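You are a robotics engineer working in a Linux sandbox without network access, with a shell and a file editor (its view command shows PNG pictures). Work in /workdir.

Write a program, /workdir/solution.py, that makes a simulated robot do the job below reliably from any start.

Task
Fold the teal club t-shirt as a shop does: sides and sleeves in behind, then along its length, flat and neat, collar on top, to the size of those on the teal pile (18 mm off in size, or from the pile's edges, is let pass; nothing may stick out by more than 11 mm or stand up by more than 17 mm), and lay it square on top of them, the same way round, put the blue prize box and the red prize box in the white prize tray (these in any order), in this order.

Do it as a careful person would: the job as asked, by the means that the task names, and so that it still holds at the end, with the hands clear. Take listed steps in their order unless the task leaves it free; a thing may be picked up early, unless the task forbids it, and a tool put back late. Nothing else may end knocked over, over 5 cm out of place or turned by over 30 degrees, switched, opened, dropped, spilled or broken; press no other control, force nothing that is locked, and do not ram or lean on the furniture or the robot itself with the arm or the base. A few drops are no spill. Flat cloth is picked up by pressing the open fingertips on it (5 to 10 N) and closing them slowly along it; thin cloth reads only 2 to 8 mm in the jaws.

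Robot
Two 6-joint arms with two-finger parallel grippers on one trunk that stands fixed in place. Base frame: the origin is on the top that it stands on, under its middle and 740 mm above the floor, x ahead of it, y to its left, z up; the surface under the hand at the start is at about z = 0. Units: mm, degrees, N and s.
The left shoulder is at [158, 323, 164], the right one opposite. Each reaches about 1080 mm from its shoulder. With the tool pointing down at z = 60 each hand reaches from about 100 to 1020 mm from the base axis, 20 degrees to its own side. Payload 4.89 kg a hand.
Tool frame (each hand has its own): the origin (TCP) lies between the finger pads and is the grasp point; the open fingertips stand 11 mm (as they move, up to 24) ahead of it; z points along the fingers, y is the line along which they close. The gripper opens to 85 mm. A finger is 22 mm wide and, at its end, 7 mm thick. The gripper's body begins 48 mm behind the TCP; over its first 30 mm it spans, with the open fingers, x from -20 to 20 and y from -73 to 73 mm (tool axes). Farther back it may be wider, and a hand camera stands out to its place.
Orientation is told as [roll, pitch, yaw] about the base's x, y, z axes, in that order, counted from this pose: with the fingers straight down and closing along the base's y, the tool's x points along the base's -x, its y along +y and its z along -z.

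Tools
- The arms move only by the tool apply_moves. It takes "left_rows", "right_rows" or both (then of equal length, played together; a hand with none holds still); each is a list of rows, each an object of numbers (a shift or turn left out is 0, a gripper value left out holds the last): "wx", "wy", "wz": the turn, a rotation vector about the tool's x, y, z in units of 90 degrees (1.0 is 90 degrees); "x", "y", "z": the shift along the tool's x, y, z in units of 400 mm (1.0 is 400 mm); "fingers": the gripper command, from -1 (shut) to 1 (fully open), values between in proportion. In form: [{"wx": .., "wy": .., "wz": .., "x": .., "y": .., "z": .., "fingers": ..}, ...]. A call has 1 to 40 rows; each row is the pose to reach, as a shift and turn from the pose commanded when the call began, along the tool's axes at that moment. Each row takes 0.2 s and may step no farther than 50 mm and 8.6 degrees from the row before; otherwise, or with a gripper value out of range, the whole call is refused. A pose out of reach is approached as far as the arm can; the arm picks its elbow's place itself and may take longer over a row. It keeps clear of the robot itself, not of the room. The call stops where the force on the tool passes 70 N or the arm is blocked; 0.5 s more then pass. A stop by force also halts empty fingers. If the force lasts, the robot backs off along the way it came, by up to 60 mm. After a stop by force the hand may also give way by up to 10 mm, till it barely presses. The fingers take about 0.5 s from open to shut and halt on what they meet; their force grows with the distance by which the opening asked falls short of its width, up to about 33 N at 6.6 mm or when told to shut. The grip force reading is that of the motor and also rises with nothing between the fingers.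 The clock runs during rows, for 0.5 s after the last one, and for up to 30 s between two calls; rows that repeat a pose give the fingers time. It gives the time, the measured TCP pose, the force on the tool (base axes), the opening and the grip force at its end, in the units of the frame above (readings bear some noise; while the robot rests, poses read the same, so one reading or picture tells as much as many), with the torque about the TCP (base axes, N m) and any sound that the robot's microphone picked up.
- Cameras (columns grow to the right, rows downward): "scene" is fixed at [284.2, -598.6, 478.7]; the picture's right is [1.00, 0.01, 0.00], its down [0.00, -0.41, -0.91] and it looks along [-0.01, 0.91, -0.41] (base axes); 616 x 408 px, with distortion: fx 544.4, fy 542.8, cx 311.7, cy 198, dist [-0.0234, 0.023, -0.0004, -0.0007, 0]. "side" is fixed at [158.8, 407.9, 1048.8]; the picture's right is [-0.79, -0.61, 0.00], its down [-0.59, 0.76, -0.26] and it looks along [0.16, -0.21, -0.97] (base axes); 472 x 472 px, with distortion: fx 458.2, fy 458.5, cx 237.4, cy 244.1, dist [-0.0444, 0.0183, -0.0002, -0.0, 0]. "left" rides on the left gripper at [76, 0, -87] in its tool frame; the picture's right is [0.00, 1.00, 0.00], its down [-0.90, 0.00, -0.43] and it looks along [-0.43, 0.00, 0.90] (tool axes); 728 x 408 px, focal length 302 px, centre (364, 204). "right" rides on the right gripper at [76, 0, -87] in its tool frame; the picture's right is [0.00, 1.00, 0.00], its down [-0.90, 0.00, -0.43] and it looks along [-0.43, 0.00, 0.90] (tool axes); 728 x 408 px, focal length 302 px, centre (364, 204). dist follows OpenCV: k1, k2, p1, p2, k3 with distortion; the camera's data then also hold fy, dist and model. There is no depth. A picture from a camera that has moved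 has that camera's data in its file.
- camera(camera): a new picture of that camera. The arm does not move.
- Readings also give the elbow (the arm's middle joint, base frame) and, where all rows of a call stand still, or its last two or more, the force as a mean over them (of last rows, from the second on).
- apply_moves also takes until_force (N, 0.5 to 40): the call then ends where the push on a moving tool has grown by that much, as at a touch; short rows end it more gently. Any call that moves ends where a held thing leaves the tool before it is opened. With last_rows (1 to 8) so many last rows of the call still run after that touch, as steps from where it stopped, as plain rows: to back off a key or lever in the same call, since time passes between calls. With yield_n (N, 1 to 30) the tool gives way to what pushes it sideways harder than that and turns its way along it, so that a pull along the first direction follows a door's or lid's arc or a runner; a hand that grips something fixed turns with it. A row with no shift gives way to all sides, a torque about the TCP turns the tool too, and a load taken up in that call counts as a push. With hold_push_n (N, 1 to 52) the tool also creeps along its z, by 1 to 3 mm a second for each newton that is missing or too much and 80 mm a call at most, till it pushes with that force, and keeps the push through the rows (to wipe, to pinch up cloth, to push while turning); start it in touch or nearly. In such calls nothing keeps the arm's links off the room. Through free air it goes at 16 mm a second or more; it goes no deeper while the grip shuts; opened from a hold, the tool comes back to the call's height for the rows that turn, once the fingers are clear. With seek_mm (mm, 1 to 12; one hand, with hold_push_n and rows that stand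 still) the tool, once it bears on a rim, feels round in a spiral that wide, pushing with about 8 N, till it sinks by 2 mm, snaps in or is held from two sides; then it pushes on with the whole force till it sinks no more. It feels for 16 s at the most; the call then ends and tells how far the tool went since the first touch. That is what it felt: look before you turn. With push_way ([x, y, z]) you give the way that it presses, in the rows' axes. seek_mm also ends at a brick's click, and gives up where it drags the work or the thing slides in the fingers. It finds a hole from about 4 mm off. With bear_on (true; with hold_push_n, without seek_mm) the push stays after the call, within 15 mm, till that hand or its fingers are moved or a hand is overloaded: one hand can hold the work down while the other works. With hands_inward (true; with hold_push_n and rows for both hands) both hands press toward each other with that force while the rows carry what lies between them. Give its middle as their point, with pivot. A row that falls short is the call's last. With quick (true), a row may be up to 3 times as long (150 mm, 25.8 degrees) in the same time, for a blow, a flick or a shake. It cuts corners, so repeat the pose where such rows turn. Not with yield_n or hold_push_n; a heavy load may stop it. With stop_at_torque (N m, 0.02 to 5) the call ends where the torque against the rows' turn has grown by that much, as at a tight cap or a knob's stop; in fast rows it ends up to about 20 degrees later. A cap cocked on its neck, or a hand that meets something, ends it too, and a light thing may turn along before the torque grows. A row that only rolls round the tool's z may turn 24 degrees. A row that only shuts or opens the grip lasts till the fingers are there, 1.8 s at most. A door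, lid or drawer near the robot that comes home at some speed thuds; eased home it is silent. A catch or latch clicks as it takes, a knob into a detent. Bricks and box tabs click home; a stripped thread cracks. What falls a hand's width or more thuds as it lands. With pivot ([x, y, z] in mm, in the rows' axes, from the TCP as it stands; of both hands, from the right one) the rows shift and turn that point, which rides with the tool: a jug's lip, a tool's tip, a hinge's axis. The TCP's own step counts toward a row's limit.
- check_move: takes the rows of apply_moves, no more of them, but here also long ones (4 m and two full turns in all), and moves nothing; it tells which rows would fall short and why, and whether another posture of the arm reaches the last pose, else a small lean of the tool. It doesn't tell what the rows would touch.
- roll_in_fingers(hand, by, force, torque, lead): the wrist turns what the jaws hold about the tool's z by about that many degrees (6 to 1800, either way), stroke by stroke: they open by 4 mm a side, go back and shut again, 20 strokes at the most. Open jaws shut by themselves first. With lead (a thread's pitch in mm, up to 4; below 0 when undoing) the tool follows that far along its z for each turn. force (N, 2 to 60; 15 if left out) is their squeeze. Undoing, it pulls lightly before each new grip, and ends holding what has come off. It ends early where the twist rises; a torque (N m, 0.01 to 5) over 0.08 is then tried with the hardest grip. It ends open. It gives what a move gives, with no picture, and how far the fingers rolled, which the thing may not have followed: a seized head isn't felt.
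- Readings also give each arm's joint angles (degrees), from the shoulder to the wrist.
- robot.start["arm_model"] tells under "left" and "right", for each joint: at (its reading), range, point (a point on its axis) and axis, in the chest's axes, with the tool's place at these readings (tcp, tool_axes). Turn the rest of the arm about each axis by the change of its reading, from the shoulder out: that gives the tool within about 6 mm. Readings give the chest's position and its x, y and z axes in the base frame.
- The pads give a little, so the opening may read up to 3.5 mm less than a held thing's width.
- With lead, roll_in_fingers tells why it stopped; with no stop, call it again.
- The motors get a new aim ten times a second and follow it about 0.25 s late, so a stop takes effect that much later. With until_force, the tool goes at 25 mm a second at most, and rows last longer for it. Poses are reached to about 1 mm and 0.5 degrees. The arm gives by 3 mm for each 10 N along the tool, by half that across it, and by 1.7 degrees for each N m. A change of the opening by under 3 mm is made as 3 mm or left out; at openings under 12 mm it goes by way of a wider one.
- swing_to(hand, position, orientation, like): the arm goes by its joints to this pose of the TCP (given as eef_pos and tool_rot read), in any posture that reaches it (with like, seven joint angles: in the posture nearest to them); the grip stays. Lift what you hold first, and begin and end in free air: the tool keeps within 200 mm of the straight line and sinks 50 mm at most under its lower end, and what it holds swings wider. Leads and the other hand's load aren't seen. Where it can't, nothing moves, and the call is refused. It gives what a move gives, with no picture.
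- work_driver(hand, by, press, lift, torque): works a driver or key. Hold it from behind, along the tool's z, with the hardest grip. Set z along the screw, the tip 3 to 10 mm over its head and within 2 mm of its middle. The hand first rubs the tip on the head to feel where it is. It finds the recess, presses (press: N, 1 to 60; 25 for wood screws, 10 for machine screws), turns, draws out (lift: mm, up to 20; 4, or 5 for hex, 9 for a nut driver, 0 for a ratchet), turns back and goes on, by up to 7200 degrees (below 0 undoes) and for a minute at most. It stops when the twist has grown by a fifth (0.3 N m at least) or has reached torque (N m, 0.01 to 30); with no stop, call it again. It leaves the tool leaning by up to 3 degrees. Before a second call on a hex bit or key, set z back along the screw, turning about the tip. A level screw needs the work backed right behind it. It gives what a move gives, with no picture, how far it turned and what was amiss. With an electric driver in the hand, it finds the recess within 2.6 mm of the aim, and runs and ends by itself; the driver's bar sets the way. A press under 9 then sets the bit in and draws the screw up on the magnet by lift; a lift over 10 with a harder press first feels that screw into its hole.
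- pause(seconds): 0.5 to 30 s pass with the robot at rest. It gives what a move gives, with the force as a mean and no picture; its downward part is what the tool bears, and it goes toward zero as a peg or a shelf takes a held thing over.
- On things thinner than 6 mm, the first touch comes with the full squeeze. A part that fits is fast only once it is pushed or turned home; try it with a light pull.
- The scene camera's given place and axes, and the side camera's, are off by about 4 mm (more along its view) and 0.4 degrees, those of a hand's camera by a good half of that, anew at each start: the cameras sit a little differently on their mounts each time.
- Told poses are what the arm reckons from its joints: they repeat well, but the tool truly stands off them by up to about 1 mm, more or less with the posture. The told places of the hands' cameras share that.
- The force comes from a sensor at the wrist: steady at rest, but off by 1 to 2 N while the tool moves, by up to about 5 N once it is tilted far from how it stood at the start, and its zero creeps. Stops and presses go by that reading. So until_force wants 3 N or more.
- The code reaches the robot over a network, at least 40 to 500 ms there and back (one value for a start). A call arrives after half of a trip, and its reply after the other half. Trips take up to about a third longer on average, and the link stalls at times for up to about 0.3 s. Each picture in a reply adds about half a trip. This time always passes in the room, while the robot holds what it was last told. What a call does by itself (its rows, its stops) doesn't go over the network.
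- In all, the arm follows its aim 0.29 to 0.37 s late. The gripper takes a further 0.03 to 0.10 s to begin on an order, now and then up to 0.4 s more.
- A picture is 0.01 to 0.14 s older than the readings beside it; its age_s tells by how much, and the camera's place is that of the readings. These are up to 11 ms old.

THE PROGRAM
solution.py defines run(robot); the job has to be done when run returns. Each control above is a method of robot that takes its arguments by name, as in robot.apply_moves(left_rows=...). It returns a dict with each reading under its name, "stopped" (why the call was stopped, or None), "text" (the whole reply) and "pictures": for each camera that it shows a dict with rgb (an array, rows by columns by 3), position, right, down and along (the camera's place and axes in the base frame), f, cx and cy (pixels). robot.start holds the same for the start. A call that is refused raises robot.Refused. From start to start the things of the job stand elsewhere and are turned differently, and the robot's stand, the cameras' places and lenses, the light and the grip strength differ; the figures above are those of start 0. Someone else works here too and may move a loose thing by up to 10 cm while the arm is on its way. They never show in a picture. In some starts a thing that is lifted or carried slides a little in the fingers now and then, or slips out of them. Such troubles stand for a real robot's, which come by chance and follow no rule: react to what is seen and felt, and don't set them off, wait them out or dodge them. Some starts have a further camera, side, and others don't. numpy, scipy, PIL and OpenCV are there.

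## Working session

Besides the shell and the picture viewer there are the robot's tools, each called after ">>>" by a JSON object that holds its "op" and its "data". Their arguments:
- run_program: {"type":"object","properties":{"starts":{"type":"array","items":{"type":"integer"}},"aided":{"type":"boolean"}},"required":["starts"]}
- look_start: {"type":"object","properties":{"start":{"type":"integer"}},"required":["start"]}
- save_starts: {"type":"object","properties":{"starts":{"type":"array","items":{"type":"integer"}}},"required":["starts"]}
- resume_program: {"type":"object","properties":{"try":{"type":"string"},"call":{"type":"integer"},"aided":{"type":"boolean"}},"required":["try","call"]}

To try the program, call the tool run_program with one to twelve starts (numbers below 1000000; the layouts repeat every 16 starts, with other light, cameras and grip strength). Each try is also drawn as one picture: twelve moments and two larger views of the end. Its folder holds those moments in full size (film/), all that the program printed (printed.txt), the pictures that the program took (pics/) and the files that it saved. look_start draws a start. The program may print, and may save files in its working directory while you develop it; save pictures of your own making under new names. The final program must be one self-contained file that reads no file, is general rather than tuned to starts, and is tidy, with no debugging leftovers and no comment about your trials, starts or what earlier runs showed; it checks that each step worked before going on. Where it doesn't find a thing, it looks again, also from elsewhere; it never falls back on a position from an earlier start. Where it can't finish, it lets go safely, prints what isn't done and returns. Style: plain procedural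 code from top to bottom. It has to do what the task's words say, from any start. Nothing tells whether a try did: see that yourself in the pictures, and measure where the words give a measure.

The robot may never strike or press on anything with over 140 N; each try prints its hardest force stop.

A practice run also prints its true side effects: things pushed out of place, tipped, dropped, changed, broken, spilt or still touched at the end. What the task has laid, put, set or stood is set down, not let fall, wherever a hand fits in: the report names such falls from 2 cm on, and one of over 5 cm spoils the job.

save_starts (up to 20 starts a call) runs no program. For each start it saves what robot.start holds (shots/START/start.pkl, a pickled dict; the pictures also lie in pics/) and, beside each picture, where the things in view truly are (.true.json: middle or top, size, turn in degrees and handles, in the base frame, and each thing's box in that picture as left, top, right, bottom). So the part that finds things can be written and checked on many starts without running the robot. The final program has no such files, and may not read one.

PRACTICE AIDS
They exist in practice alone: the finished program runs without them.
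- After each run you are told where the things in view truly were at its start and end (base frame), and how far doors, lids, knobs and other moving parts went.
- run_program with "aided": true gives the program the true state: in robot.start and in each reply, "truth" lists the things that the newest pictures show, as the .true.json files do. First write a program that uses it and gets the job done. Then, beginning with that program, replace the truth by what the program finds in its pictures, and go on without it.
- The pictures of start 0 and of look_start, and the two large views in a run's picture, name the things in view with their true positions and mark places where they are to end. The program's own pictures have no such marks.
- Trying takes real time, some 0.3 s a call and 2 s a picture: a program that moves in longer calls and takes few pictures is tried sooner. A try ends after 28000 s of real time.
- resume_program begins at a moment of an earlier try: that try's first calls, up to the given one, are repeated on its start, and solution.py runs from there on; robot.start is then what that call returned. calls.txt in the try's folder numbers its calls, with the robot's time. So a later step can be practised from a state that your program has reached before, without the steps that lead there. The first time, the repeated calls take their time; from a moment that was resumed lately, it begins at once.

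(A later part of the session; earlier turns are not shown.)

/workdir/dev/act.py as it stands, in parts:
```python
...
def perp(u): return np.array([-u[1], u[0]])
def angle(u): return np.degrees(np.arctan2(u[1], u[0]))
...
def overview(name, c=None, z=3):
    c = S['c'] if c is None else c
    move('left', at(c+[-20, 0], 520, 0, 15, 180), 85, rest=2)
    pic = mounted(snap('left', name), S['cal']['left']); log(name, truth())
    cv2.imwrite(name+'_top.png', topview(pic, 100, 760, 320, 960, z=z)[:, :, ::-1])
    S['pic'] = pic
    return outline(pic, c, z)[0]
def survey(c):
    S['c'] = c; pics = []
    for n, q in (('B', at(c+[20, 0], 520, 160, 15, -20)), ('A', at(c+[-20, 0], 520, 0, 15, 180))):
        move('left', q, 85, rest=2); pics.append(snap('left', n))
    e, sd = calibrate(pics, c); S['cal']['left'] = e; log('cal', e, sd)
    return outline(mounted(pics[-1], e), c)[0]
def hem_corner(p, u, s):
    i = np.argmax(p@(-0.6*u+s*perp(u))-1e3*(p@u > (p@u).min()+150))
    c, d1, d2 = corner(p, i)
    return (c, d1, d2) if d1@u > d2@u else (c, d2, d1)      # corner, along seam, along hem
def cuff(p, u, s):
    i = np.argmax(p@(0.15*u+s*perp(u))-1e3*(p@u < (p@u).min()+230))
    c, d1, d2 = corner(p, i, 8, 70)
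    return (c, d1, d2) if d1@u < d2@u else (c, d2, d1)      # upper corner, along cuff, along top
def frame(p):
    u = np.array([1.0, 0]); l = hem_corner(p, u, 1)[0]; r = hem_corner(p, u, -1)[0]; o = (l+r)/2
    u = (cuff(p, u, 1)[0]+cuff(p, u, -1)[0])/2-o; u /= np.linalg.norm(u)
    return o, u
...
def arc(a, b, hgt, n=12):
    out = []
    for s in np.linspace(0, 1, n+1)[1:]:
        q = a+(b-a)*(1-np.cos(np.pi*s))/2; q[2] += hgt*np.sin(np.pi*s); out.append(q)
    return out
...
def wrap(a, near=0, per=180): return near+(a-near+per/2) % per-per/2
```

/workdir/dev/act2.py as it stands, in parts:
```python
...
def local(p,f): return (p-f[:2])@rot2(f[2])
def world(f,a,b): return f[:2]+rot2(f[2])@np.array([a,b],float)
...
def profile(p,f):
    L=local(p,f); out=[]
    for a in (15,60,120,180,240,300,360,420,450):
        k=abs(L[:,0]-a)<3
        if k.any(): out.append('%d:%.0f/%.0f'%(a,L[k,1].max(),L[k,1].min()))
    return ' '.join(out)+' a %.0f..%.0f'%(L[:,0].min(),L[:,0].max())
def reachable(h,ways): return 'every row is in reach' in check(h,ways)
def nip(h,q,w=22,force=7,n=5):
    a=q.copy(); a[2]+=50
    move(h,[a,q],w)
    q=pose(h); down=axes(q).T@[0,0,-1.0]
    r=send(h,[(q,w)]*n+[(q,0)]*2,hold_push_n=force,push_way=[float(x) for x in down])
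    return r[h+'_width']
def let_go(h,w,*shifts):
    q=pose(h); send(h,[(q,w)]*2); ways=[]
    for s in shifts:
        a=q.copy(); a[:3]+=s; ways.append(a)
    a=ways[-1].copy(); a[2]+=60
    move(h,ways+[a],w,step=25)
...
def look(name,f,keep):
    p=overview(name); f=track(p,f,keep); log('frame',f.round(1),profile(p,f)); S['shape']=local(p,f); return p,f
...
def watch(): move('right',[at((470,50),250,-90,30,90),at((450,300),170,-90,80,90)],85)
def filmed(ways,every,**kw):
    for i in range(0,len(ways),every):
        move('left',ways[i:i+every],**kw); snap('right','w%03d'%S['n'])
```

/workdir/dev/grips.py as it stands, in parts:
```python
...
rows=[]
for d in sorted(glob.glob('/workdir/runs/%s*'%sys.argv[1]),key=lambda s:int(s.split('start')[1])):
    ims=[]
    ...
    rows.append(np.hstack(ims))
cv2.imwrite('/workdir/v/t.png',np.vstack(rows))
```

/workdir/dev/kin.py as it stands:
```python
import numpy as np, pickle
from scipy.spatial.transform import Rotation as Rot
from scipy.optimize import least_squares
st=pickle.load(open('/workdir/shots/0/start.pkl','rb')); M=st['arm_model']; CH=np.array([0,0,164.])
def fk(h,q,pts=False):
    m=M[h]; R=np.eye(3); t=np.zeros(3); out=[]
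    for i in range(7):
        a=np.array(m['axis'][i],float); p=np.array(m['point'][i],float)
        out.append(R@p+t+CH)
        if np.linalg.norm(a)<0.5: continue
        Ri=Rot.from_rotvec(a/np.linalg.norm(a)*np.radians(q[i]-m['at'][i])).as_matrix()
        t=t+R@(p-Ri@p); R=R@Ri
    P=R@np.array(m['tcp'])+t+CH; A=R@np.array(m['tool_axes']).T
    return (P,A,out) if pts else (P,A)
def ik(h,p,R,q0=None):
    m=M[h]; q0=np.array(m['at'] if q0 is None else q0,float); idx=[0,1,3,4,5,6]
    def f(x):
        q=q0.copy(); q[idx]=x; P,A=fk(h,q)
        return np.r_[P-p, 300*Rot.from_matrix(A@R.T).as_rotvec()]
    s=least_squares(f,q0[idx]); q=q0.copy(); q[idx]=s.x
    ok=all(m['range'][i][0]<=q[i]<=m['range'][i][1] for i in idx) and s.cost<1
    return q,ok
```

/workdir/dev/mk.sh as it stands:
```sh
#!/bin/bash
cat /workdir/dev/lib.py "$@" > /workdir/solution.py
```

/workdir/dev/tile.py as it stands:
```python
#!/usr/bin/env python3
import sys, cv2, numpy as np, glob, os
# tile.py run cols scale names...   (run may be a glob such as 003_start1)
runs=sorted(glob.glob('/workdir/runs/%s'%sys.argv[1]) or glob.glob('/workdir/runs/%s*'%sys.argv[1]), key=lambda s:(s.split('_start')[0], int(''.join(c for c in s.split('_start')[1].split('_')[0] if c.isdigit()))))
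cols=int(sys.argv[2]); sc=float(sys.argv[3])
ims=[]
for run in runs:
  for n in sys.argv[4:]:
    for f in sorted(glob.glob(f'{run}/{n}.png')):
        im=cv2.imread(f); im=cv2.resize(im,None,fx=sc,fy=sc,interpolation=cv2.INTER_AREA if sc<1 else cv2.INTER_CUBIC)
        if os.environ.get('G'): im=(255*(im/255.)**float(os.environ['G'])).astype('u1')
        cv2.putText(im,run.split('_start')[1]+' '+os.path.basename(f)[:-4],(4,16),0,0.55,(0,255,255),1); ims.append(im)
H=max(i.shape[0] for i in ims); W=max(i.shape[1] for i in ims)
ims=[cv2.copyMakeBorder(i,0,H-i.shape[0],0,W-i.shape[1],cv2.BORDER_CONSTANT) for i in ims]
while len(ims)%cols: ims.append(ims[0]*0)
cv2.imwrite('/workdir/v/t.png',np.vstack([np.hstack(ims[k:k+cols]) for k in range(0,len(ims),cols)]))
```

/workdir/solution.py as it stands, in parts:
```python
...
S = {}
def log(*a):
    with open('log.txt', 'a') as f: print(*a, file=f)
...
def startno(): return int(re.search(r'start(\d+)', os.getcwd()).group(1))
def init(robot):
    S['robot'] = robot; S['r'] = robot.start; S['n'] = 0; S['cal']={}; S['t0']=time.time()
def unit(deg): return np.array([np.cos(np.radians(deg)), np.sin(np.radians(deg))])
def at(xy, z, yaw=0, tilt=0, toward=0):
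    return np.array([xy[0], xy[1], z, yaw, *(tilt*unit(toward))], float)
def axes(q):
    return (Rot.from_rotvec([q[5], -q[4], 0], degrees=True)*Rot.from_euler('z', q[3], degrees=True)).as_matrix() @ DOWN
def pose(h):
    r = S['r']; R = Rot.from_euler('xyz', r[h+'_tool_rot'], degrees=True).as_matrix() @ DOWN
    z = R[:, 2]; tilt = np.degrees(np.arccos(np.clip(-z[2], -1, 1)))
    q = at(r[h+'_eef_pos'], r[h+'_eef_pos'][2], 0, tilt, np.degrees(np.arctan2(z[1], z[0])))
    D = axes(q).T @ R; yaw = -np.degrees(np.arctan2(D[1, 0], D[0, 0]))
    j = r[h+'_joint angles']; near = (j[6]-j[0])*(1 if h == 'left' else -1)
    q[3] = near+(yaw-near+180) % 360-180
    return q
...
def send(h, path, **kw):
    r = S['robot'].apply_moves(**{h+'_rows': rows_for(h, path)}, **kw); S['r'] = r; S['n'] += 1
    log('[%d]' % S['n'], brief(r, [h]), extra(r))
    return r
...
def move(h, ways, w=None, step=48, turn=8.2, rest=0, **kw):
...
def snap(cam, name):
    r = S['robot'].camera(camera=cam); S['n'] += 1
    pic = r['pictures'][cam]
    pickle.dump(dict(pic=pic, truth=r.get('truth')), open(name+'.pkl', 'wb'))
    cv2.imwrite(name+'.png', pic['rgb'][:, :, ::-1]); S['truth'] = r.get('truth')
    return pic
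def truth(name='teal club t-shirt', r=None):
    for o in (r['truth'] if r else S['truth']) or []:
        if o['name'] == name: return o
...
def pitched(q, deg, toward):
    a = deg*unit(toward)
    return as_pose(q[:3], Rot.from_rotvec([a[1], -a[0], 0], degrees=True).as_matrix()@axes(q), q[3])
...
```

View /workdir/runs/011_start0/film.png

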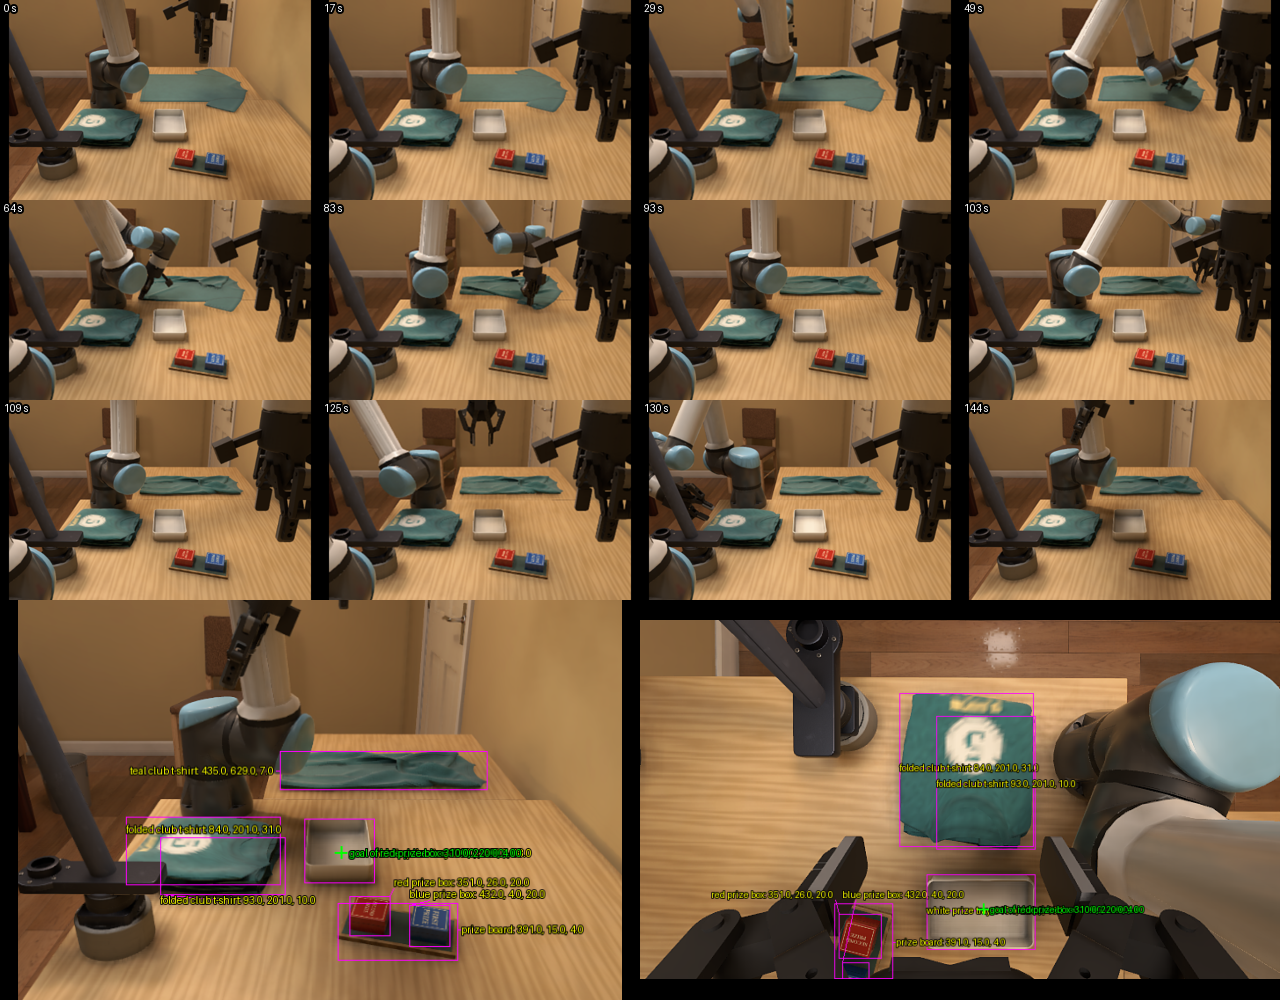

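```bash
cd /workdir/dev; cat > act3.py <<'EOF'
HALF=105
def tipped(xy,z,yaw,tilt=0,toward=0):
    q=at(xy,z,yaw,tilt,toward); q[:3]-=24*axes(q)[:,2]; return q
def safe(ways):
    out=[]
    for q in ways:
        q=q.copy(); d=q[:2]-[60,420]; q[:2]-=6*d/np.linalg.norm(d); out.append(q)
    return reachable('left',out)
def nip2(q,w=29,force=8):
    for w in (w,w+7):
        got=nip('left',q,w,force); log('nip',w,got,S['r']['left_gripper_force'])
        if 3.0<got<12: return True
        a=pose('left'); send('left',[(a,w)]*2); a[2]+=15; move('left',a)
    return False
def hem_op(p,f,s,wipe,allow=17,z_end=9,lean=0):
    u=unit(f[2]); v=perp(u); c,e1,e2=hem_corner(p,u,s); n=perp(e1)*np.sign(perp(e1)@e2)
    yaw=wrap(angle(e1),0 if s>0 else 180)
    if s<0: move('left',at((340,570),200,yaw),29)
    for a,t in ((14,0),(12,15),(10,25),(10,32),(20,32),(30,32),(40,32),(55,32)):
        lift=11*np.sin(np.radians(t))
        q=tipped(c+e1*a+n*20,7+lift,yaw,t,f[2]+180); e=tipped(world(f,a,s*(2*HALF-145.5+allow)),z_end+lift,wrap(f[2],yaw),t,f[2]+180)
        up=q.copy(); up[2]+=50; m=q.copy(); m[2]-=7
        if safe([up,m]+arc(q,e,40,4)): break
    log('hem',s,c,a,t,nip2(q))
    move('left',arc(pose('left'),e,42,10),step=30)
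    snap('left','hold%d'%S['n'])
    let_go('left',20,np.r_[-s*v*wipe[0],wipe[1]])
def sleeve_op(p,f,s,al=0.5,allow=17,z_end=12,hgt=95,tilt=50):
    u=unit(f[2]); Y=f[2]; c,e1,e2=cuff(p,u,s); n=perp(e1)*np.sign(perp(e1)@e2)
    g=c+e1*117*(1-al)+n*20; yaw=wrap(angle(e1),Y)
    q=np.array([281,219])+al*np.array([101,59])-34.5*np.array([-0.5,0.866])
    log('cuff',c,yaw,nip2(at(g,31,yaw)))
    e=pitched(at((0,0),0,Y-s*30),tilt,Y+s*(90-30)); e[:3]=np.r_[world(f,q[0],s*(2*HALF-q[1]+allow)),z_end]-24*axes(e)[:,2]
    move('left',arc(pose('left'),e,hgt),step=30)
    snap('left','hold%d'%S['n'])
    let_go('left',20,-30*axes(pose('left'))[:,2])
def half_op(p,f,path,film=False):
    L=local(p,f); mid=lambda a:(lambda k:(L[k,1].max()+L[k,1].min())/2)(abs(L[:,0]-a)<3)
    a0=np.median(L[(abs(L[:,1]-mid(20))<15)&(L[:,0]<60),0]); Y=f[2]; b0,b1=mid(20),mid(430)
    move('left',at((330,640),200,Y+90),29)
    for t in (0,8,16,24):
        q=tipped(world(f,a0+20,b0),7+11*np.sin(np.radians(t)),Y+90,t,Y-90); up=q.copy(); up[2]+=50; m=q.copy(); m[2]-=7
        if safe([up,m]): break
    log('half',t,nip2(q)); ways=[]
    for a,z,pt in path:
        e=pitched(at((0,0),0,Y+90,t*max(0,1-a/200),Y-90),pt,Y+180); e[:3]=np.r_[world(f,a,b0+(b1-b0)*a/450),z]-24*axes(e)[:,2]; ways.append(e)
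    if film: filmed(ways,1,step=35)
    else: move('left',ways,step=35)
    let_go('left',20,np.r_[unit(Y)*25,10]); move('left',at(world(f,300,0),250,Y+90))
EOF
sed -i 's/at(c+\[-20, 0\], 520, 0, 15, 180)/at((min(c[0]-20,410),c[1]), 490, 0, 12, 180)/g' act.py
cat > e10.py <<'EOF'
def run(robot):
    init(robot); k={0:0,7:1,5:2,12:3}[startno()%16]
    c=np.array(truth(r=robot.start)['centre'][:2])
    move('left',at((330,750),300,0),85)
    if k<2:
        move('right',at((420,0),450,-130,90,50),85,rest=2); snap('right','wall1')
        move('right',at((500,150),400,-100,100,80),85,rest=2); snap('right','wall2')
    watch()
    p=survey(c); o,u=frame(p); f=np.r_[o,angle(u)]; S['shape']=local(p,f); log('frame',f)
    wipe=[(30,4),(25,10),(35,8),(15,15)][k]; kw=[{},dict(tilt=60),dict(hgt=65),dict(al=0.65)][k]
    hem_op(p,f,1,wipe); p,f=look('l1',f,lambda a,b:b<60)
    sleeve_op(p,f,1,**kw); p,f=look('l2',f,lambda a,b:b<60)
    hem_op(p,f,-1,wipe); p,f=look('l3',f,lambda a,b:b>-50)
    sleeve_op(p,f,-1,z_end=16,**kw); p,f=look('l4',f,lambda a,b:b>-50); log('BASE',S['n'],f.tolist(),S['cal']['left'].tolist())
    path=[[(40,30,0),(70,45,15),(110,50,30),(160,50,40),(220,55,40),(290,65,40),(380,65,20),(465,30,0)],
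          [(40,30,0),(70,45,15),(110,50,30),(160,55,40),(220,75,40),(300,115,30),(400,90,15),(465,30,0)],
          [(40,35,0),(70,60,15),(110,75,30),(160,90,40),(220,105,40),(300,120,30),(400,90,15),(465,30,0)],
          [(45,22,15),(75,30,35),(110,35,50),(160,40,55),(220,60,50),(290,90,40),(380,85,20),(465,30,0)]][k]
    half_op(p,f,path,True)
    log(profile(overview('l5'),f))
EOF
./mk.sh vis.py act.py act2.py act3.py e10.py; python3 -c "
exec(open('/workdir/solution.py').read())
for s in (1,-1):
    e=pitched(at((0,0),0,-s*30),50,s*60); print(e, axes(e)[:,2], axes(e)[:,1]); e=at((0,0),0,-s*30,50,s*90); print(e, axes(e)[:,2], axes(e)[:,1])
"
```

```text
[  0.           0.           0.         -30.          25.
  43.30127019] [ 0.38302222  0.66341395 -0.64278761] [0.3213938  0.5566704  0.76604444]
[ 0.000000e+00  0.000000e+00  0.000000e+00 -3.000000e+01  3.061617e-15
  5.000000e+01] [ 5.55111512e-17  7.66044443e-01 -6.42787610e-01] [0.5        0.5566704  0.66341395]
[  0.           0.           0.          30.          25.
 -43.30127019] [ 0.38302222 -0.66341395 -0.64278761] [-0.3213938   0.5566704  -0.76604444]
[ 0.000000e+00  0.000000e+00  0.000000e+00  3.000000e+01  3.061617e-15
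 -5.000000e+01] [ 5.55111512e-17 -7.66044443e-01 -6.42787610e-01] [-0.5         0.5566704  -0.66341395]
```

>>> {"op": "run_program", "data": {"starts": [0,7,5,12], "aided": true}}

```text
start 0: the program ran to its end; ended at 152 s after 87 calls; force stops 0; side effects: none; picture: runs/016_start0/film.png
truly, at the start (base frame, mm): teal club t-shirt middle [449.0, 625.0, 2.0], its own corners (two of the hem, then the upper outer ends) [[189.0, 443.0, 2.0], [189.0, 807.0, 3.0], [576.0, 900.0, 3.0], [576.0, 350.0, 3.0]], the middle of its top edge [673.0, 625.0, 2.0], 100% lying open; blue prize box middle [432.0, 4.0, 20.0], turned -105.0 degrees; prize tray top [310.0, 220.0, 4.0], turned -90.0 degrees; red prize box middle [351.0, 26.0, 20.0], turned -105.0 degrees; prize board middle [391.0, 15.0, 4.0], turned -105.0 degrees; white prize tray middle [310.0, 220.0, 18.0], turned -90.0 degrees; folded club t-shirt middle [84.0, 201.0, 31.0], turned -93.0 degrees; folded club t-shirt middle [93.0, 201.0, 10.0], turned -96.0 degrees
truly, at the end (base frame, mm): teal club t-shirt middle [542.0, 628.0, 12.0], its own corners (two of the hem, then the upper outer ends) [[686.0, 607.0, 9.0], [679.0, 640.0, 2.0], [556.0, 598.0, 9.0], [568.0, 655.0, 11.0]], the middle of its top edge [644.0, 626.0, 2.0], 28% lying open; blue prize box middle [432.0, 4.0, 20.0], turned -105.0 degrees; prize tray top [310.0, 220.0, 4.0], turned -90.0 degrees; red prize box middle [351.0, 26.0, 20.0], turned -105.0 degrees; white prize tray middle [310.0, 220.0, 18.0], turned -90.0 degrees; prize board middle [391.0, 15.0, 4.0], turned -105.0 degrees; folded club t-shirt middle [84.0, 201.0, 31.0], turned -93.0 degrees; folded club t-shirt middle [93.0, 201.0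, 10.0], turned -96.0 degrees

start 7: the program ran to its end; ended at 157 s after 82 calls; force stops 0; side effects: none; picture: runs/016_start7/film.png
truly, at the start (base frame, mm): teal club t-shirt middle [403.0, 659.0, 2.0], its own corners (two of the hem, then the upper outer ends) [[139.0, 483.0, 2.0], [148.0, 847.0, 3.0], [537.0, 930.0, 3.0], [523.0, 381.0, 3.0]], the middle of its top edge [627.0, 653.0, 2.0], 100% lying open; blue prize box middle [344.0, 56.0, 20.0], turned -62.0 degrees; prize tray top [260.0, 220.0, 4.0], turned -90.0 degrees; red prize box middle [270.0, 16.0, 20.0], turned -62.0 degrees; prize board middle [307.0, 36.0, 4.0], turned -62.0 degrees; white prize tray middle [260.0, 220.0, 18.0], turned -90.0 degrees
truly, at the end (base frame, mm): teal club t-shirt middle [487.0, 671.0, 13.0], its own corners (two of the hem, then the upper outer ends) [[615.0, 644.0, 2.0], [569.0, 685.0, 35.0], [504.0, 651.0, 7.0], [516.0, 692.0, 16.0]], the middle of its top edge [597.0, 675.0, 2.0], 28% lying open; blue prize box middle [344.0, 56.0, 20.0], turned -62.0 degrees; prize tray top [260.0, 220.0, 4.0], turned -90.0 degrees; red prize box middle [270.0, 16.0, 20.0], turned -62.0 degrees; white prize tray middle [260.0, 220.0, 18.0], turned -90.0 degrees; prize board middle [307.0, 36.0, 4.0], turned -62.0 degrees

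start 5: the program ran to its end; ended at 139 s after 80 calls; force stops 0; side effects: none; picture: runs/016_start5/film.png
truly, at the start (base frame, mm): teal club t-shirt middle [412.0, 650.0, 2.0], its own corners (two of the hem, then the upper outer ends) [[144.0, 479.0, 2.0], [161.0, 843.0, 3.0], [551.0, 918.0, 3.0], [526.0, 370.0, 3.0]], the middle of its top edge [636.0, 639.0, 2.0], 100% lying open; blue prize box middle [369.0, 58.0, 20.0], turned 28.0 degrees; prize tray top [309.0, 217.0, 4.0], turned -89.0 degrees; red prize box middle [409.0, -16.0, 20.0], turned 28.0 degrees; prize board middle [389.0, 21.0, 4.0], turned 28.0 degrees; white prize tray middle [309.0, 217.0, 18.0], turned -89.0 degrees
truly, at the end (base frame, mm): teal club t-shirt middle [494.0, 647.0, 14.0], its own corners (two of the hem, then the upper outer ends) [[469.0, 597.0, 11.0], [597.0, 667.0, 45.0], [533.0, 622.0, 10.0], [534.0, 673.0, 15.0]], the middle of its top edge [614.0, 639.0, 2.0], 27% lying open; blue prize box middle [369.0, 58.0, 20.0], turned 28.0 degrees; prize tray top [309.0, 217.0, 4.0], turned -89.0 degrees; red prize box middle [409.0, -16.0, 20.0], turned 28.0 degrees; white prize tray middle [309.0, 217.0, 18.0], turned -89.0 degrees; prize board middle [389.0, 21.0, 4.0], turned 28.0 degrees; folded club t-shirt middle [86.0, 196.0, 31.0], turned -90.0 degrees; folded club t-shirt middle [95.0, 200.0, 10.0], turned -92.0 degrees

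start 12: the program ran to its end; ended at 141 s after 71 calls; force stops 0; side effects: none; picture: runs/016_start12/film.png
truly, at the start (base frame, mm): teal club t-shirt middle [430.0, 664.0, 2.0], its own corners (two of the hem, then the upper outer ends) [[169.0, 483.0, 2.0], [172.0, 848.0, 3.0], [559.0, 937.0, 3.0], [555.0, 389.0, 3.0]], the middle of its top edge [654.0, 662.0, 2.0], 100% lying open; blue prize box middle [348.0, 63.0, 20.0], turned -17.0 degrees; prize tray top [310.0, 224.0, 4.0], turned -87.0 degrees; red prize box middle [323.0, -17.0, 20.0], turned -17.0 degrees; prize board middle [336.0, 23.0, 4.0], turned -17.0 degrees; white prize tray middle [310.0, 224.0, 18.0], turned -87.0 degrees
truly, at the end (base frame, mm): teal club t-shirt middle [507.0, 668.0, 12.0], its own corners (two of the hem, then the upper outer ends) [[539.0, 632.0, 15.0], [563.0, 662.0, 40.0], [530.0, 629.0, 6.0], [534.0, 711.0, 9.0]], the middle of its top edge [629.0, 664.0, 2.0], 28% lying open; blue prize box middle [348.0, 63.0, 20.0], turned -17.0 degrees; prize tray top [310.0, 224.0, 4.0], turned -87.0 degrees; red prize box middle [323.0, -17.0, 20.0], turned -17.0 degrees; white prize tray middle [310.0, 224.0, 18.0], turned -87.0 degrees; prize board middle [336.0, 23.0, 4.0], turned -17.0 degrees; folded club t-shirt middle [82.0, 218.0, 31.0], turned -88.0 degrees; folded club t-shirt middle [91.0, 224.0, 10.0], turned -90.0 degrees
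```

```bash
cd /workdir/dev; cat > tops.py <<'EOF'
#!/usr/bin/env python3
import sys,cv2,numpy as np,glob
# tops.py runglob scale names... : contrast-stretched top views, one column per start
rows=[]; ds=sorted(glob.glob('/workdir/runs/%s*'%sys.argv[1]),key=lambda s:(s.split('_start')[0],int(s.split('start')[1]))); sc=float(sys.argv[2])
for n in sys.argv[3:]:
    ims=[]
    for d in ds:
        im=cv2.imread(f'{d}/{n}_top.png')
        if im is None: im=np.full((660,640,3),100,'u1')
        im=im[50:650,110:500]; g=im[...,1].astype('f4'); t=im[...,1]>im[...,2]; m=np.median(g[t]) if t.any() else 100
        g=np.clip((g/m-1)*300+140,0,255).astype('u1'); g=cv2.resize(g,None,fx=sc,fy=sc,interpolation=cv2.INTER_CUBIC if sc>1 else cv2.INTER_AREA)
        cv2.putText(g,d.split('/')[-1]+' '+n,(4,16),0,0.5,0,1); ims.append(g)
    rows.append(np.hstack(ims))
cv2.imwrite('/workdir/v/t.png',np.vstack(rows))
EOF
chmod +x tops.py; ./tops.py 016 1.05 l1 l4 l5; for s in 0 5 7 12; do echo == $s; grep -E '^(hem|cuff|half|nip|frame|BASE|l[0-9]|[0-9])|reach|STOP|leant' ../runs/016_start$s/log.txt | sed "s/{'name.*top_z/top_z/; s/'own_c.*//" | cut -c1-260; done
```

```text
== 0
[2] t=6.2 real=5 r q=[419.0, 1.1, 446.5, -126.5, 56.3, 67.2] F=[-1.8, 2.3, 0.7] w=85.2 g=0.0 right hand out of reach, approached as far as the arm can: row 20 (row 20: joint 6 at its end (1 is at the shoulder); short by 4.0 mm and 4.0 degrees)
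[4] t=7.6 real=7 r q=[450.0, 57.5, 428.4, -114.6, 40.8, 77.9] F=[-1.9, 2.4, 1.6] w=85.2 g=0.1 right hand out of reach, approached as far as the arm can: row 3 (row 3: joint 6 at its end (1 is at the shoulder); short by 9.0 mm and 3.0 degrees)
frame [1.94243046e+02 6.22459369e+02 4.78938799e-01]
nip 29 2.8 7.9
nip 36 4.0 21.6
hem 1 [193.48609171 799.91873894] 14 0 True
l1 top_z': 33.0, 
frame [184.8 642.3  -1.6] 15:68/-177 60:74/-178 120:98/-179 180:117/-180 240:137/-179 300:230/-235 360:234/-273 420:165/-205 450:119/-147 a -0..486
nip 29 3.2 33.2
cuff [531.97742789 897.98671469] 40.853505087987145 True
l2 top_z': 32.0, 
frame [182.6 639.7  -0.8] 15:74/-176 60:79/-178 120:89/-179 180:91/-180 240:97/-180 300:101/-234 360:102/-270 420:105/-209 450:105/-146 a -0..484
nip 29 2.4 11.7
nip 36 3.2 33.1
hem -1 [179.67251343 464.35883657] 10 25 True
l3 top_z': 32.0, 
frame [ 1.777e+02  6.345e+02 -2.000e-01] 15:70/-102 60:78/-106 120:89/-123 180:92/-140 240:98/-157 300:102/-238 360:102/-263 420:103/-180 450:101/-126 a 0..482
nip 29 4.0 8.7
cuff [525.48856593 359.66642937] -38.23600424383574 True
l4 top_z': 38.0, 
frame [175.9 636.2  -0.9] 15:69/-103 60:77/-107 120:89/-106 180:93/-101 240:100/-101 300:104/-102 360:103/-107 420:101/-110 450:98/-111 a 1..480
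BASE 57 [175.87320289438304, 636.2029128521597, -0.9239452181013872] [1.8154767704625903, -0.6599558530959765, -0.31148844306042256, -0.027863666525670763, 0.23356150848039317, 0.022996718544265753, -0.03764003266459915]
nip 29 2.8 32.5
nip 36 4.0 32.5
half 8 True
l5 top_z': 40.0, 
300:101/-103 360:103/-107 420:103/-109 450:101/-109 a 260..514
== 5
frame [154.03060132 660.06718421  -2.50525338]
nip 29 3.1 44.7
hem 1 [161.65661783 838.60242827] 14 0 True
l1 top_z': 26.0, 
frame [149.8 675.6  -4.3] 15:96/-179 60:101/-179 120:113/-179 180:126/-180 240:143/-179 300:225/-234 360:253/-271 420:180/-202 450:136/-159 a -0..491
nip 29 2.9 45.0
nip 36 3.1 39.4
cuff [519.35915796 917.53395019] 37.365560713215615 True
l2 top_z': 29.0, 
frame [148.5 674.6  -3.6] 15:97/-178 60:103/-178 120:106/-179 180:105/-181 240:101/-181 300:102/-233 360:106/-267 420:109/-206 450:110/-146 a -0..485
nip 29 3.6 13.8
hem -1 [138.6712356  497.29932451] 20 32 True
l3 top_z': 31.0, 
frame [141.9 667.3  -2.3] 15:97/-99 60:102/-102 120:106/-114 180:105/-133 240:103/-152 300:103/-234 360:104/-256 420:105/-179 450:105/-128 a 0..486
nip 29 2.9 44.5
nip 36 3.1 45.1
cuff [477.60006206 383.75832485] -41.52954397796432 True
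l4 top_z': 35.0, 
frame [141.  670.5  -3.5] 15:95/-101 60:100/-104 120:106/-107 180:108/-104 240:106/-103 300:105/-102 360:104/-105 420:99/-108 450:98/-110 a -1..485
BASE 55 [141.0129373226589, 670.4973628932677, -3.4714774569073366] [1.7387506700706477, 0.3130797722342499, -0.24343058978021165, -0.08029309314873014, 0.05996192936720182, -0.008905033613099, -0.04667012938180904]
nip 29 3.1 8.5
half 0 True
l5 top_z': 52.0, 
300:103/-103 360:105/-106 420:103/-107 450:104/-107 a 247..485
== 7
[2] t=6.5 real=5 r q=[418.9, 0.9, 446.1, -126.3, 56.0, 67.1] F=[0.1, 0.3, 1.5] w=85.2 g=0.0 right hand out of reach, approached as far as the arm can: row 20 (row 20: joint 6 at its end (1 is at the shoulder); short by 4.0 mm and 4.0 degrees)
[4] t=8.3 real=8 r q=[450.2, 57.0, 428.6, -114.5, 40.8, 77.9] F=[-0.4, -0.2, 1.3] w=85.2 g=0.0 right hand out of reach, approached as far as the arm can: row 3 (row 3: joint 6 at its end (1 is at the shoulder); short by 9.0 mm and 3.0 degrees)
frame [145.4758846  666.66382905  -1.47711492]
nip 29 3.6 5.4
hem 1 [150.46811297 846.53631343] 14 0 True
l1 top_z': 26.0, 
frame [141.4 678.5  -2.6] 15:93/-179 60:102/-180 120:118/-180 180:134/-181 240:149/-181 300:229/-235 360:259/-272 420:185/-211 450:137/-163 a -2..494
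nip 29 4.3 6.1
cuff [505.61704213 934.00787489] 37.511054590561855 True
[22] t=60.4 real=343 l q=[478.9, 654.9, 35.2, -32.4, 32.9, 51.0] F=[1.7, -1.7, 0.0] w=4.1 g=4.6 the left forearm leant on something, up to 293 N | hardest press of base, trunk or arm so far: 62 N
[24] t=61.7 real=362 l q=[477.9, 655.5, 35.5, -32.3, 32.6, 51.2] F=[1.6, -1.8, -0.1] w=19.9 g=0.0 STOP stopped in row 1 (left hand): the arm was blocked (forearm on something outside); the comm the left forearm leant on something, up to 313 N | hardest press o
[25] t=63.6 real=380 l q=[465.4, 632.5, 105.1, -32.2, 32.8, 50.8] F=[1.5, -1.7, 0.5] w=19.9 g=0.1 the left forearm leant on something, up to 201 N | hardest press of base, trunk or arm so far: 78 N | stops so far: 1
l2 top_z': 36.0, 
frame [ 1.330e+02  6.673e+02 -5.000e-01] 15:100/-179 60:105/-180 120:109/-180 180:109/-181 240:109/-181 300:108/-236 360:109/-272 420:106/-215 450:106/-162 a -1..492
nip 29 2.9 8.1
nip 36 3.1 19.1
hem -1 [130.56377986 488.66399962] 30 32 True
l3 top_z': 37.0, 
frame [127.8 647.5   2.2] 15:99/-96 60:104/-101 120:109/-122 180:111/-145 240:111/-160 300:109/-244 360:108/-254 420:104/-179 450:102/-130 a 1..490
nip 29 3.1 19.6
cuff [477.67051038 384.87008834] -38.15974134325404 True
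l4 top_z': 39.0, 
frame [127.  645.8   4.4] 15:99/-95 60:104/-101 120:108/-110 180:110/-111 240:112/-108 300:111/-108 360:109/-112 420:102/-112 450:101/-110 a -1..484
BASE 56 [127.01095752420684, 645.8260259086153, 4.438196822058982] [-0.060817164859624566, 0.4958536852683849, 0.018858373709361623, -0.2570155540455871, -0.05381032994955799, -0.011861933838928404, 0.038617387354460714]
nip 29 4.1 19.8
half 8 True
l5 top_z': 50.0, 
300:110/-107 360:109/-112 420:103/-112 450:103/-111 a 253..500
== 12
frame [ 1.69500000e+02  6.67973117e+02 -5.34052840e-01]
nip 29 3.6 27.9
hem 1 [171.         849.26070835] 14 0 True
l1 top_z': 24.0, 
frame [164.3 685.5  -2.5] 15:103/-181 60:107/-181 120:115/-182 180:127/-182 240:143/-182 300:225/-235 360:258/-273 420:188/-211 450:145/-173 a -2..498
nip 29 4.4 9.5
cuff [528.51882544 939.54921213] 38.88596068616852 True
l2 top_z': 20.0, 
frame [162.8 684.5  -2. ] 15:105/-180 60:109/-181 120:110/-181 180:112/-182 240:110/-183 300:109/-236 360:110/-272 420:111/-214 450:112/-171 a -0..495
nip 29 3.2 11.7
hem -1 [156.51156915 504.50189444] 10 32 True
l3 top_z': 25.0, 
frame [155.8 672.4  -0. ] 15:105/-103 60:108/-108 120:111/-119 180:113/-135 240:112/-154 300:111/-236 360:110/-267 420:109/-194 450:107/-150 a -2..498
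nip 29 3.6 27.6
cuff [506.06438601 395.84305691] -40.27241635679652 True
l4 top_z': 36.0, 
frame [ 1.543e+02  6.739e+02 -5.000e-01] 15:103/-105 60:108/-109 120:110/-112 180:114/-112 240:113/-112 300:112/-109 360:110/-112 420:107/-114 450:105/-117 a 2..496
BASE 46 [154.29265189920906, 673.8854640723363, -0.4902333218095212] [1.2132647404703178, 0.16032035128852204, -0.18848230806204183, -0.10185549650885115, 0.08408426762959101, 0.0016708126960655986, -0.023836075479131393]
nip 29 3.2 8.6
half 0 True
l5 top_z': 42.0, 
300:110/-113 360:109/-113 420:108/-114 450:107/-115 a 252..489
```

View /workdir/v/t.png

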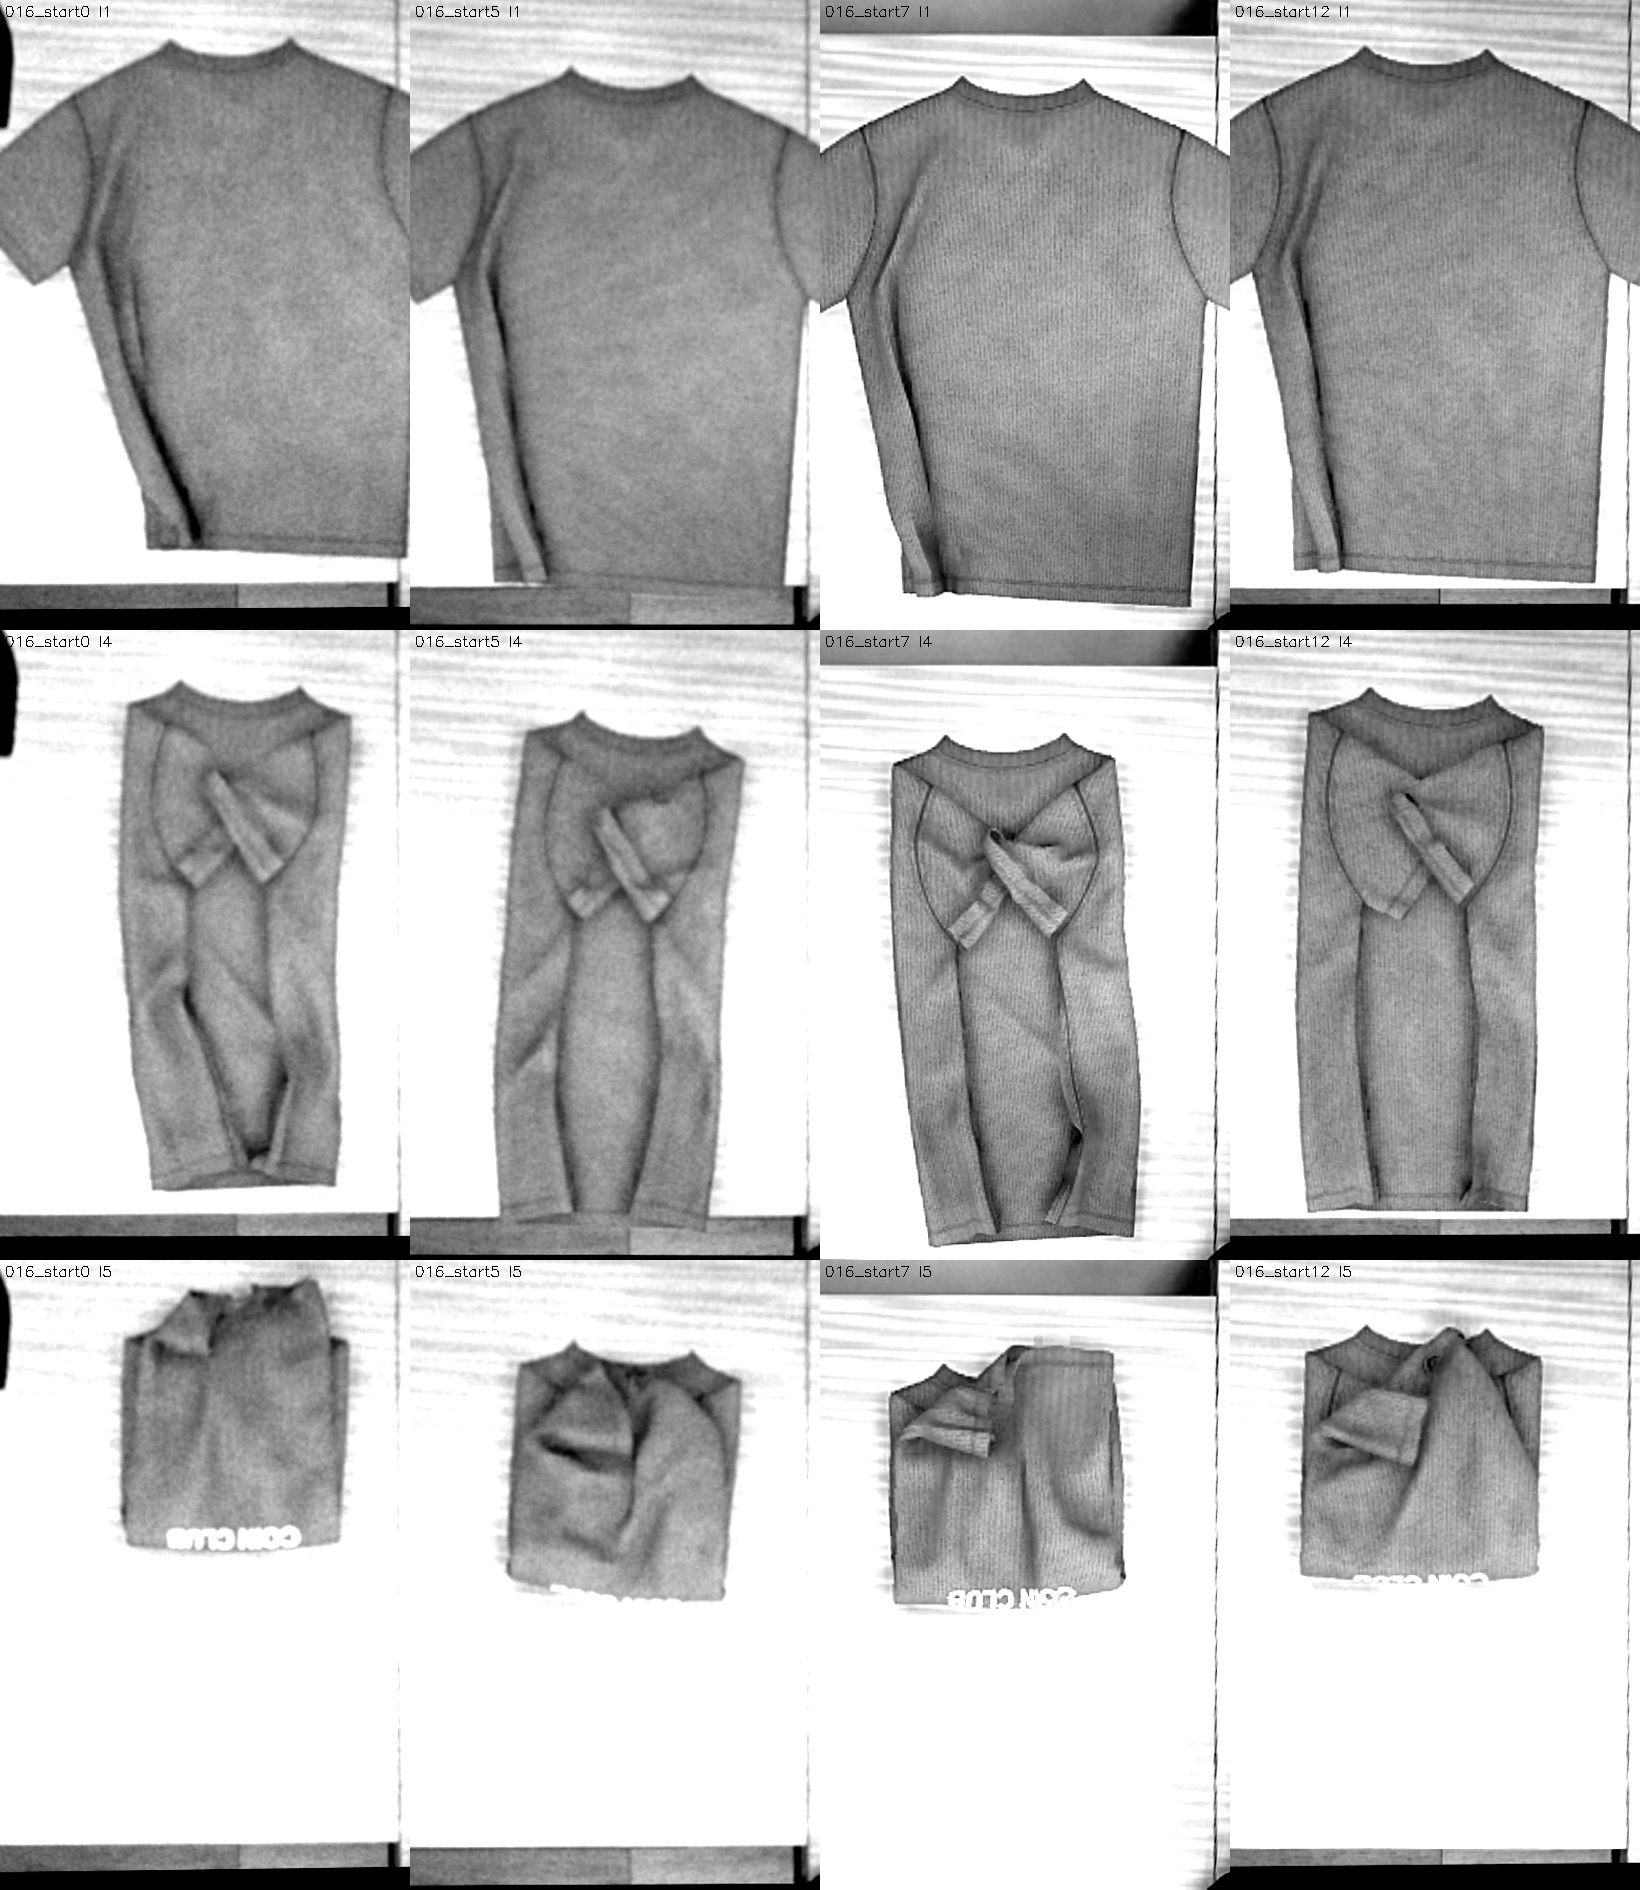

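```bash
cd /workdir/dev; cat > /tmp/k.py <<'EOF'
import sys; sys.path.insert(0,'/workdir/dev')
from kin import *
exec(open('/workdir/dev/lib.py').read())
for k in ('range','point','axis','at','tcp'): print(k, M['left'][k])
for q in ([478.9,654.9,35.2,-32.4,32.9,51.0],[500,620,28,-30,25,43.3],[500,620,28,-30,20,34.6],[500,660,32,30,25,-43.3],[466.3,625.2,455.5,13.6,-15,-0.8],[429,625,520,0,-15,0],[458,647,520,0,-15,0],[-41,198,73,-90,60,0]):
    q=np.array(q); j,ok=ik('left',q[:3],axes(q), None if q[0]>0 else [80,-11,0,104,93,90,-10]); print(q,ok,j.round(0)); print(np.array(fk('left',j,True)[2]).round(0).tolist())
EOF
python3 /tmp/k.py; G=0.8 ./tile.py '016_start[07]' 2 1 'wall?'
```

```text
range [[-170.0, 170.0], [-95.0, 112.0], [0.0, 0.0], [2.0, 164.0], [-66.0, 273.0], [-170.0, 170.0], [-175.0, 175.0]]
point [[60.0, 420.0, 0.0], [158.2, 323.1, 0.0], [158.2, 323.1, 0.0], [5.9, 355.2, 416.6], [280.7, 633.8, 393.1], [371.1, 544.6, 393.1], [441.5, 615.7, 293.2]]
axis [[0.0, 0.0, -1.0], [-0.7119, 0.7023, 0.0], [0.0, 0.0, 0.0], [-0.7119, 0.7023, 0.0], [0.7119, -0.7023, 0.0], [0.7023, 0.7119, 0.0003], [-0.001, 0.0005, 1.0]]
at [-45.39, -11.41, 0.0, 104.85, 93.45, 89.94, -45.37]
tcp [441.6, 615.7, 151.1]
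[478.9 654.9  35.2 -32.4  32.9  51. ] True [-36.  48.   0. 145. 252. 108. -79.]
[[60.0, 420.0, 164.0], [142.0, 309.0, 164.0], [142.0, 309.0, 164.0], [317.0, 600.0, 450.0], [248.0, 549.0, 68.0], [323.0, 447.0, 68.0], [412.0, 551.0, 105.0]]
[500.  620.   28.  -30.   25.   43.3] True [-29.  37.   0. 143. 226. 113. -69.]
[[60.0, 420.0, 164.0], [127.0, 299.0, 164.0], [127.0, 299.0, 164.0], [286.0, 538.0, 504.0], [284.0, 537.0, 112.0], [346.0, 425.0, 112.0], [446.0, 526.0, 119.0]]
[500.  620.   28.  -30.   20.   34.6] True [-32.  28.   0. 143. 207. 108. -67.]
[[60.0, 420.0, 164.0], [132.0, 302.0, 164.0], [132.0, 302.0, 164.0], [231.0, 517.0, 541.0], [287.0, 551.0, 154.0], [354.0, 443.0, 154.0], [454.0, 541.0, 137.0]]
[500.  660.   32.   30.   25.  -43.3] True [-64.  26.   0. 116. 108.  50. -46.]
[[60.0, 420.0, 164.0], [184.0, 359.0, 164.0], [184.0, 359.0, 164.0], [147.0, 581.0, 548.0], [256.0, 802.0, 243.0], [370.0, 746.0, 243.0], [446.0, 754.0, 123.0]]
[466.3 625.2 455.5  13.6 -15.   -0.8] True [-39.   3.   0.  68.  60.  99. -25.]
[[60.0, 420.0, 164.0], [147.0, 313.0, 164.0], [147.0, 313.0, 164.0], [84.0, 430.0, 588.0], [373.0, 665.0, 710.0], [453.0, 567.0, 710.0], [503.0, 627.0, 593.0]]
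[429 625 520   0 -15   0] True [-42.   2.   0.  60.  51. 100. -41.]
[[60.0, 420.0, 164.0], [152.0, 317.0, 164.0], [152.0, 317.0, 164.0], [76.0, 425.0, 589.0], [334.0, 655.0, 773.0], [418.0, 560.0, 773.0], [466.0, 625.0, 657.0]]
[458 647 520   0 -15   0] True [-41.   7.   0.  54.  50. 100. -40.]
[[60.0, 420.0, 164.0], [151.0, 316.0, 164.0], [151.0, 316.0, 164.0], [105.0, 450.0, 586.0], [363.0, 678.0, 774.0], [447.0, 582.0, 774.0], [495.0, 647.0, 657.0]]
[-41 198  73 -90  60   0] True [124.   8.   0. 137. 101. 136.  53.]
[[60.0, 420.0, 164.0], [-55.0, 497.0, 164.0], [-55.0, 497.0, 164.0], [20.0, 373.0, 585.0], [-105.0, 187.0, 263.0], [-210.0, 258.0, 263.0], [-164.0, 198.0, 144.0]]
```

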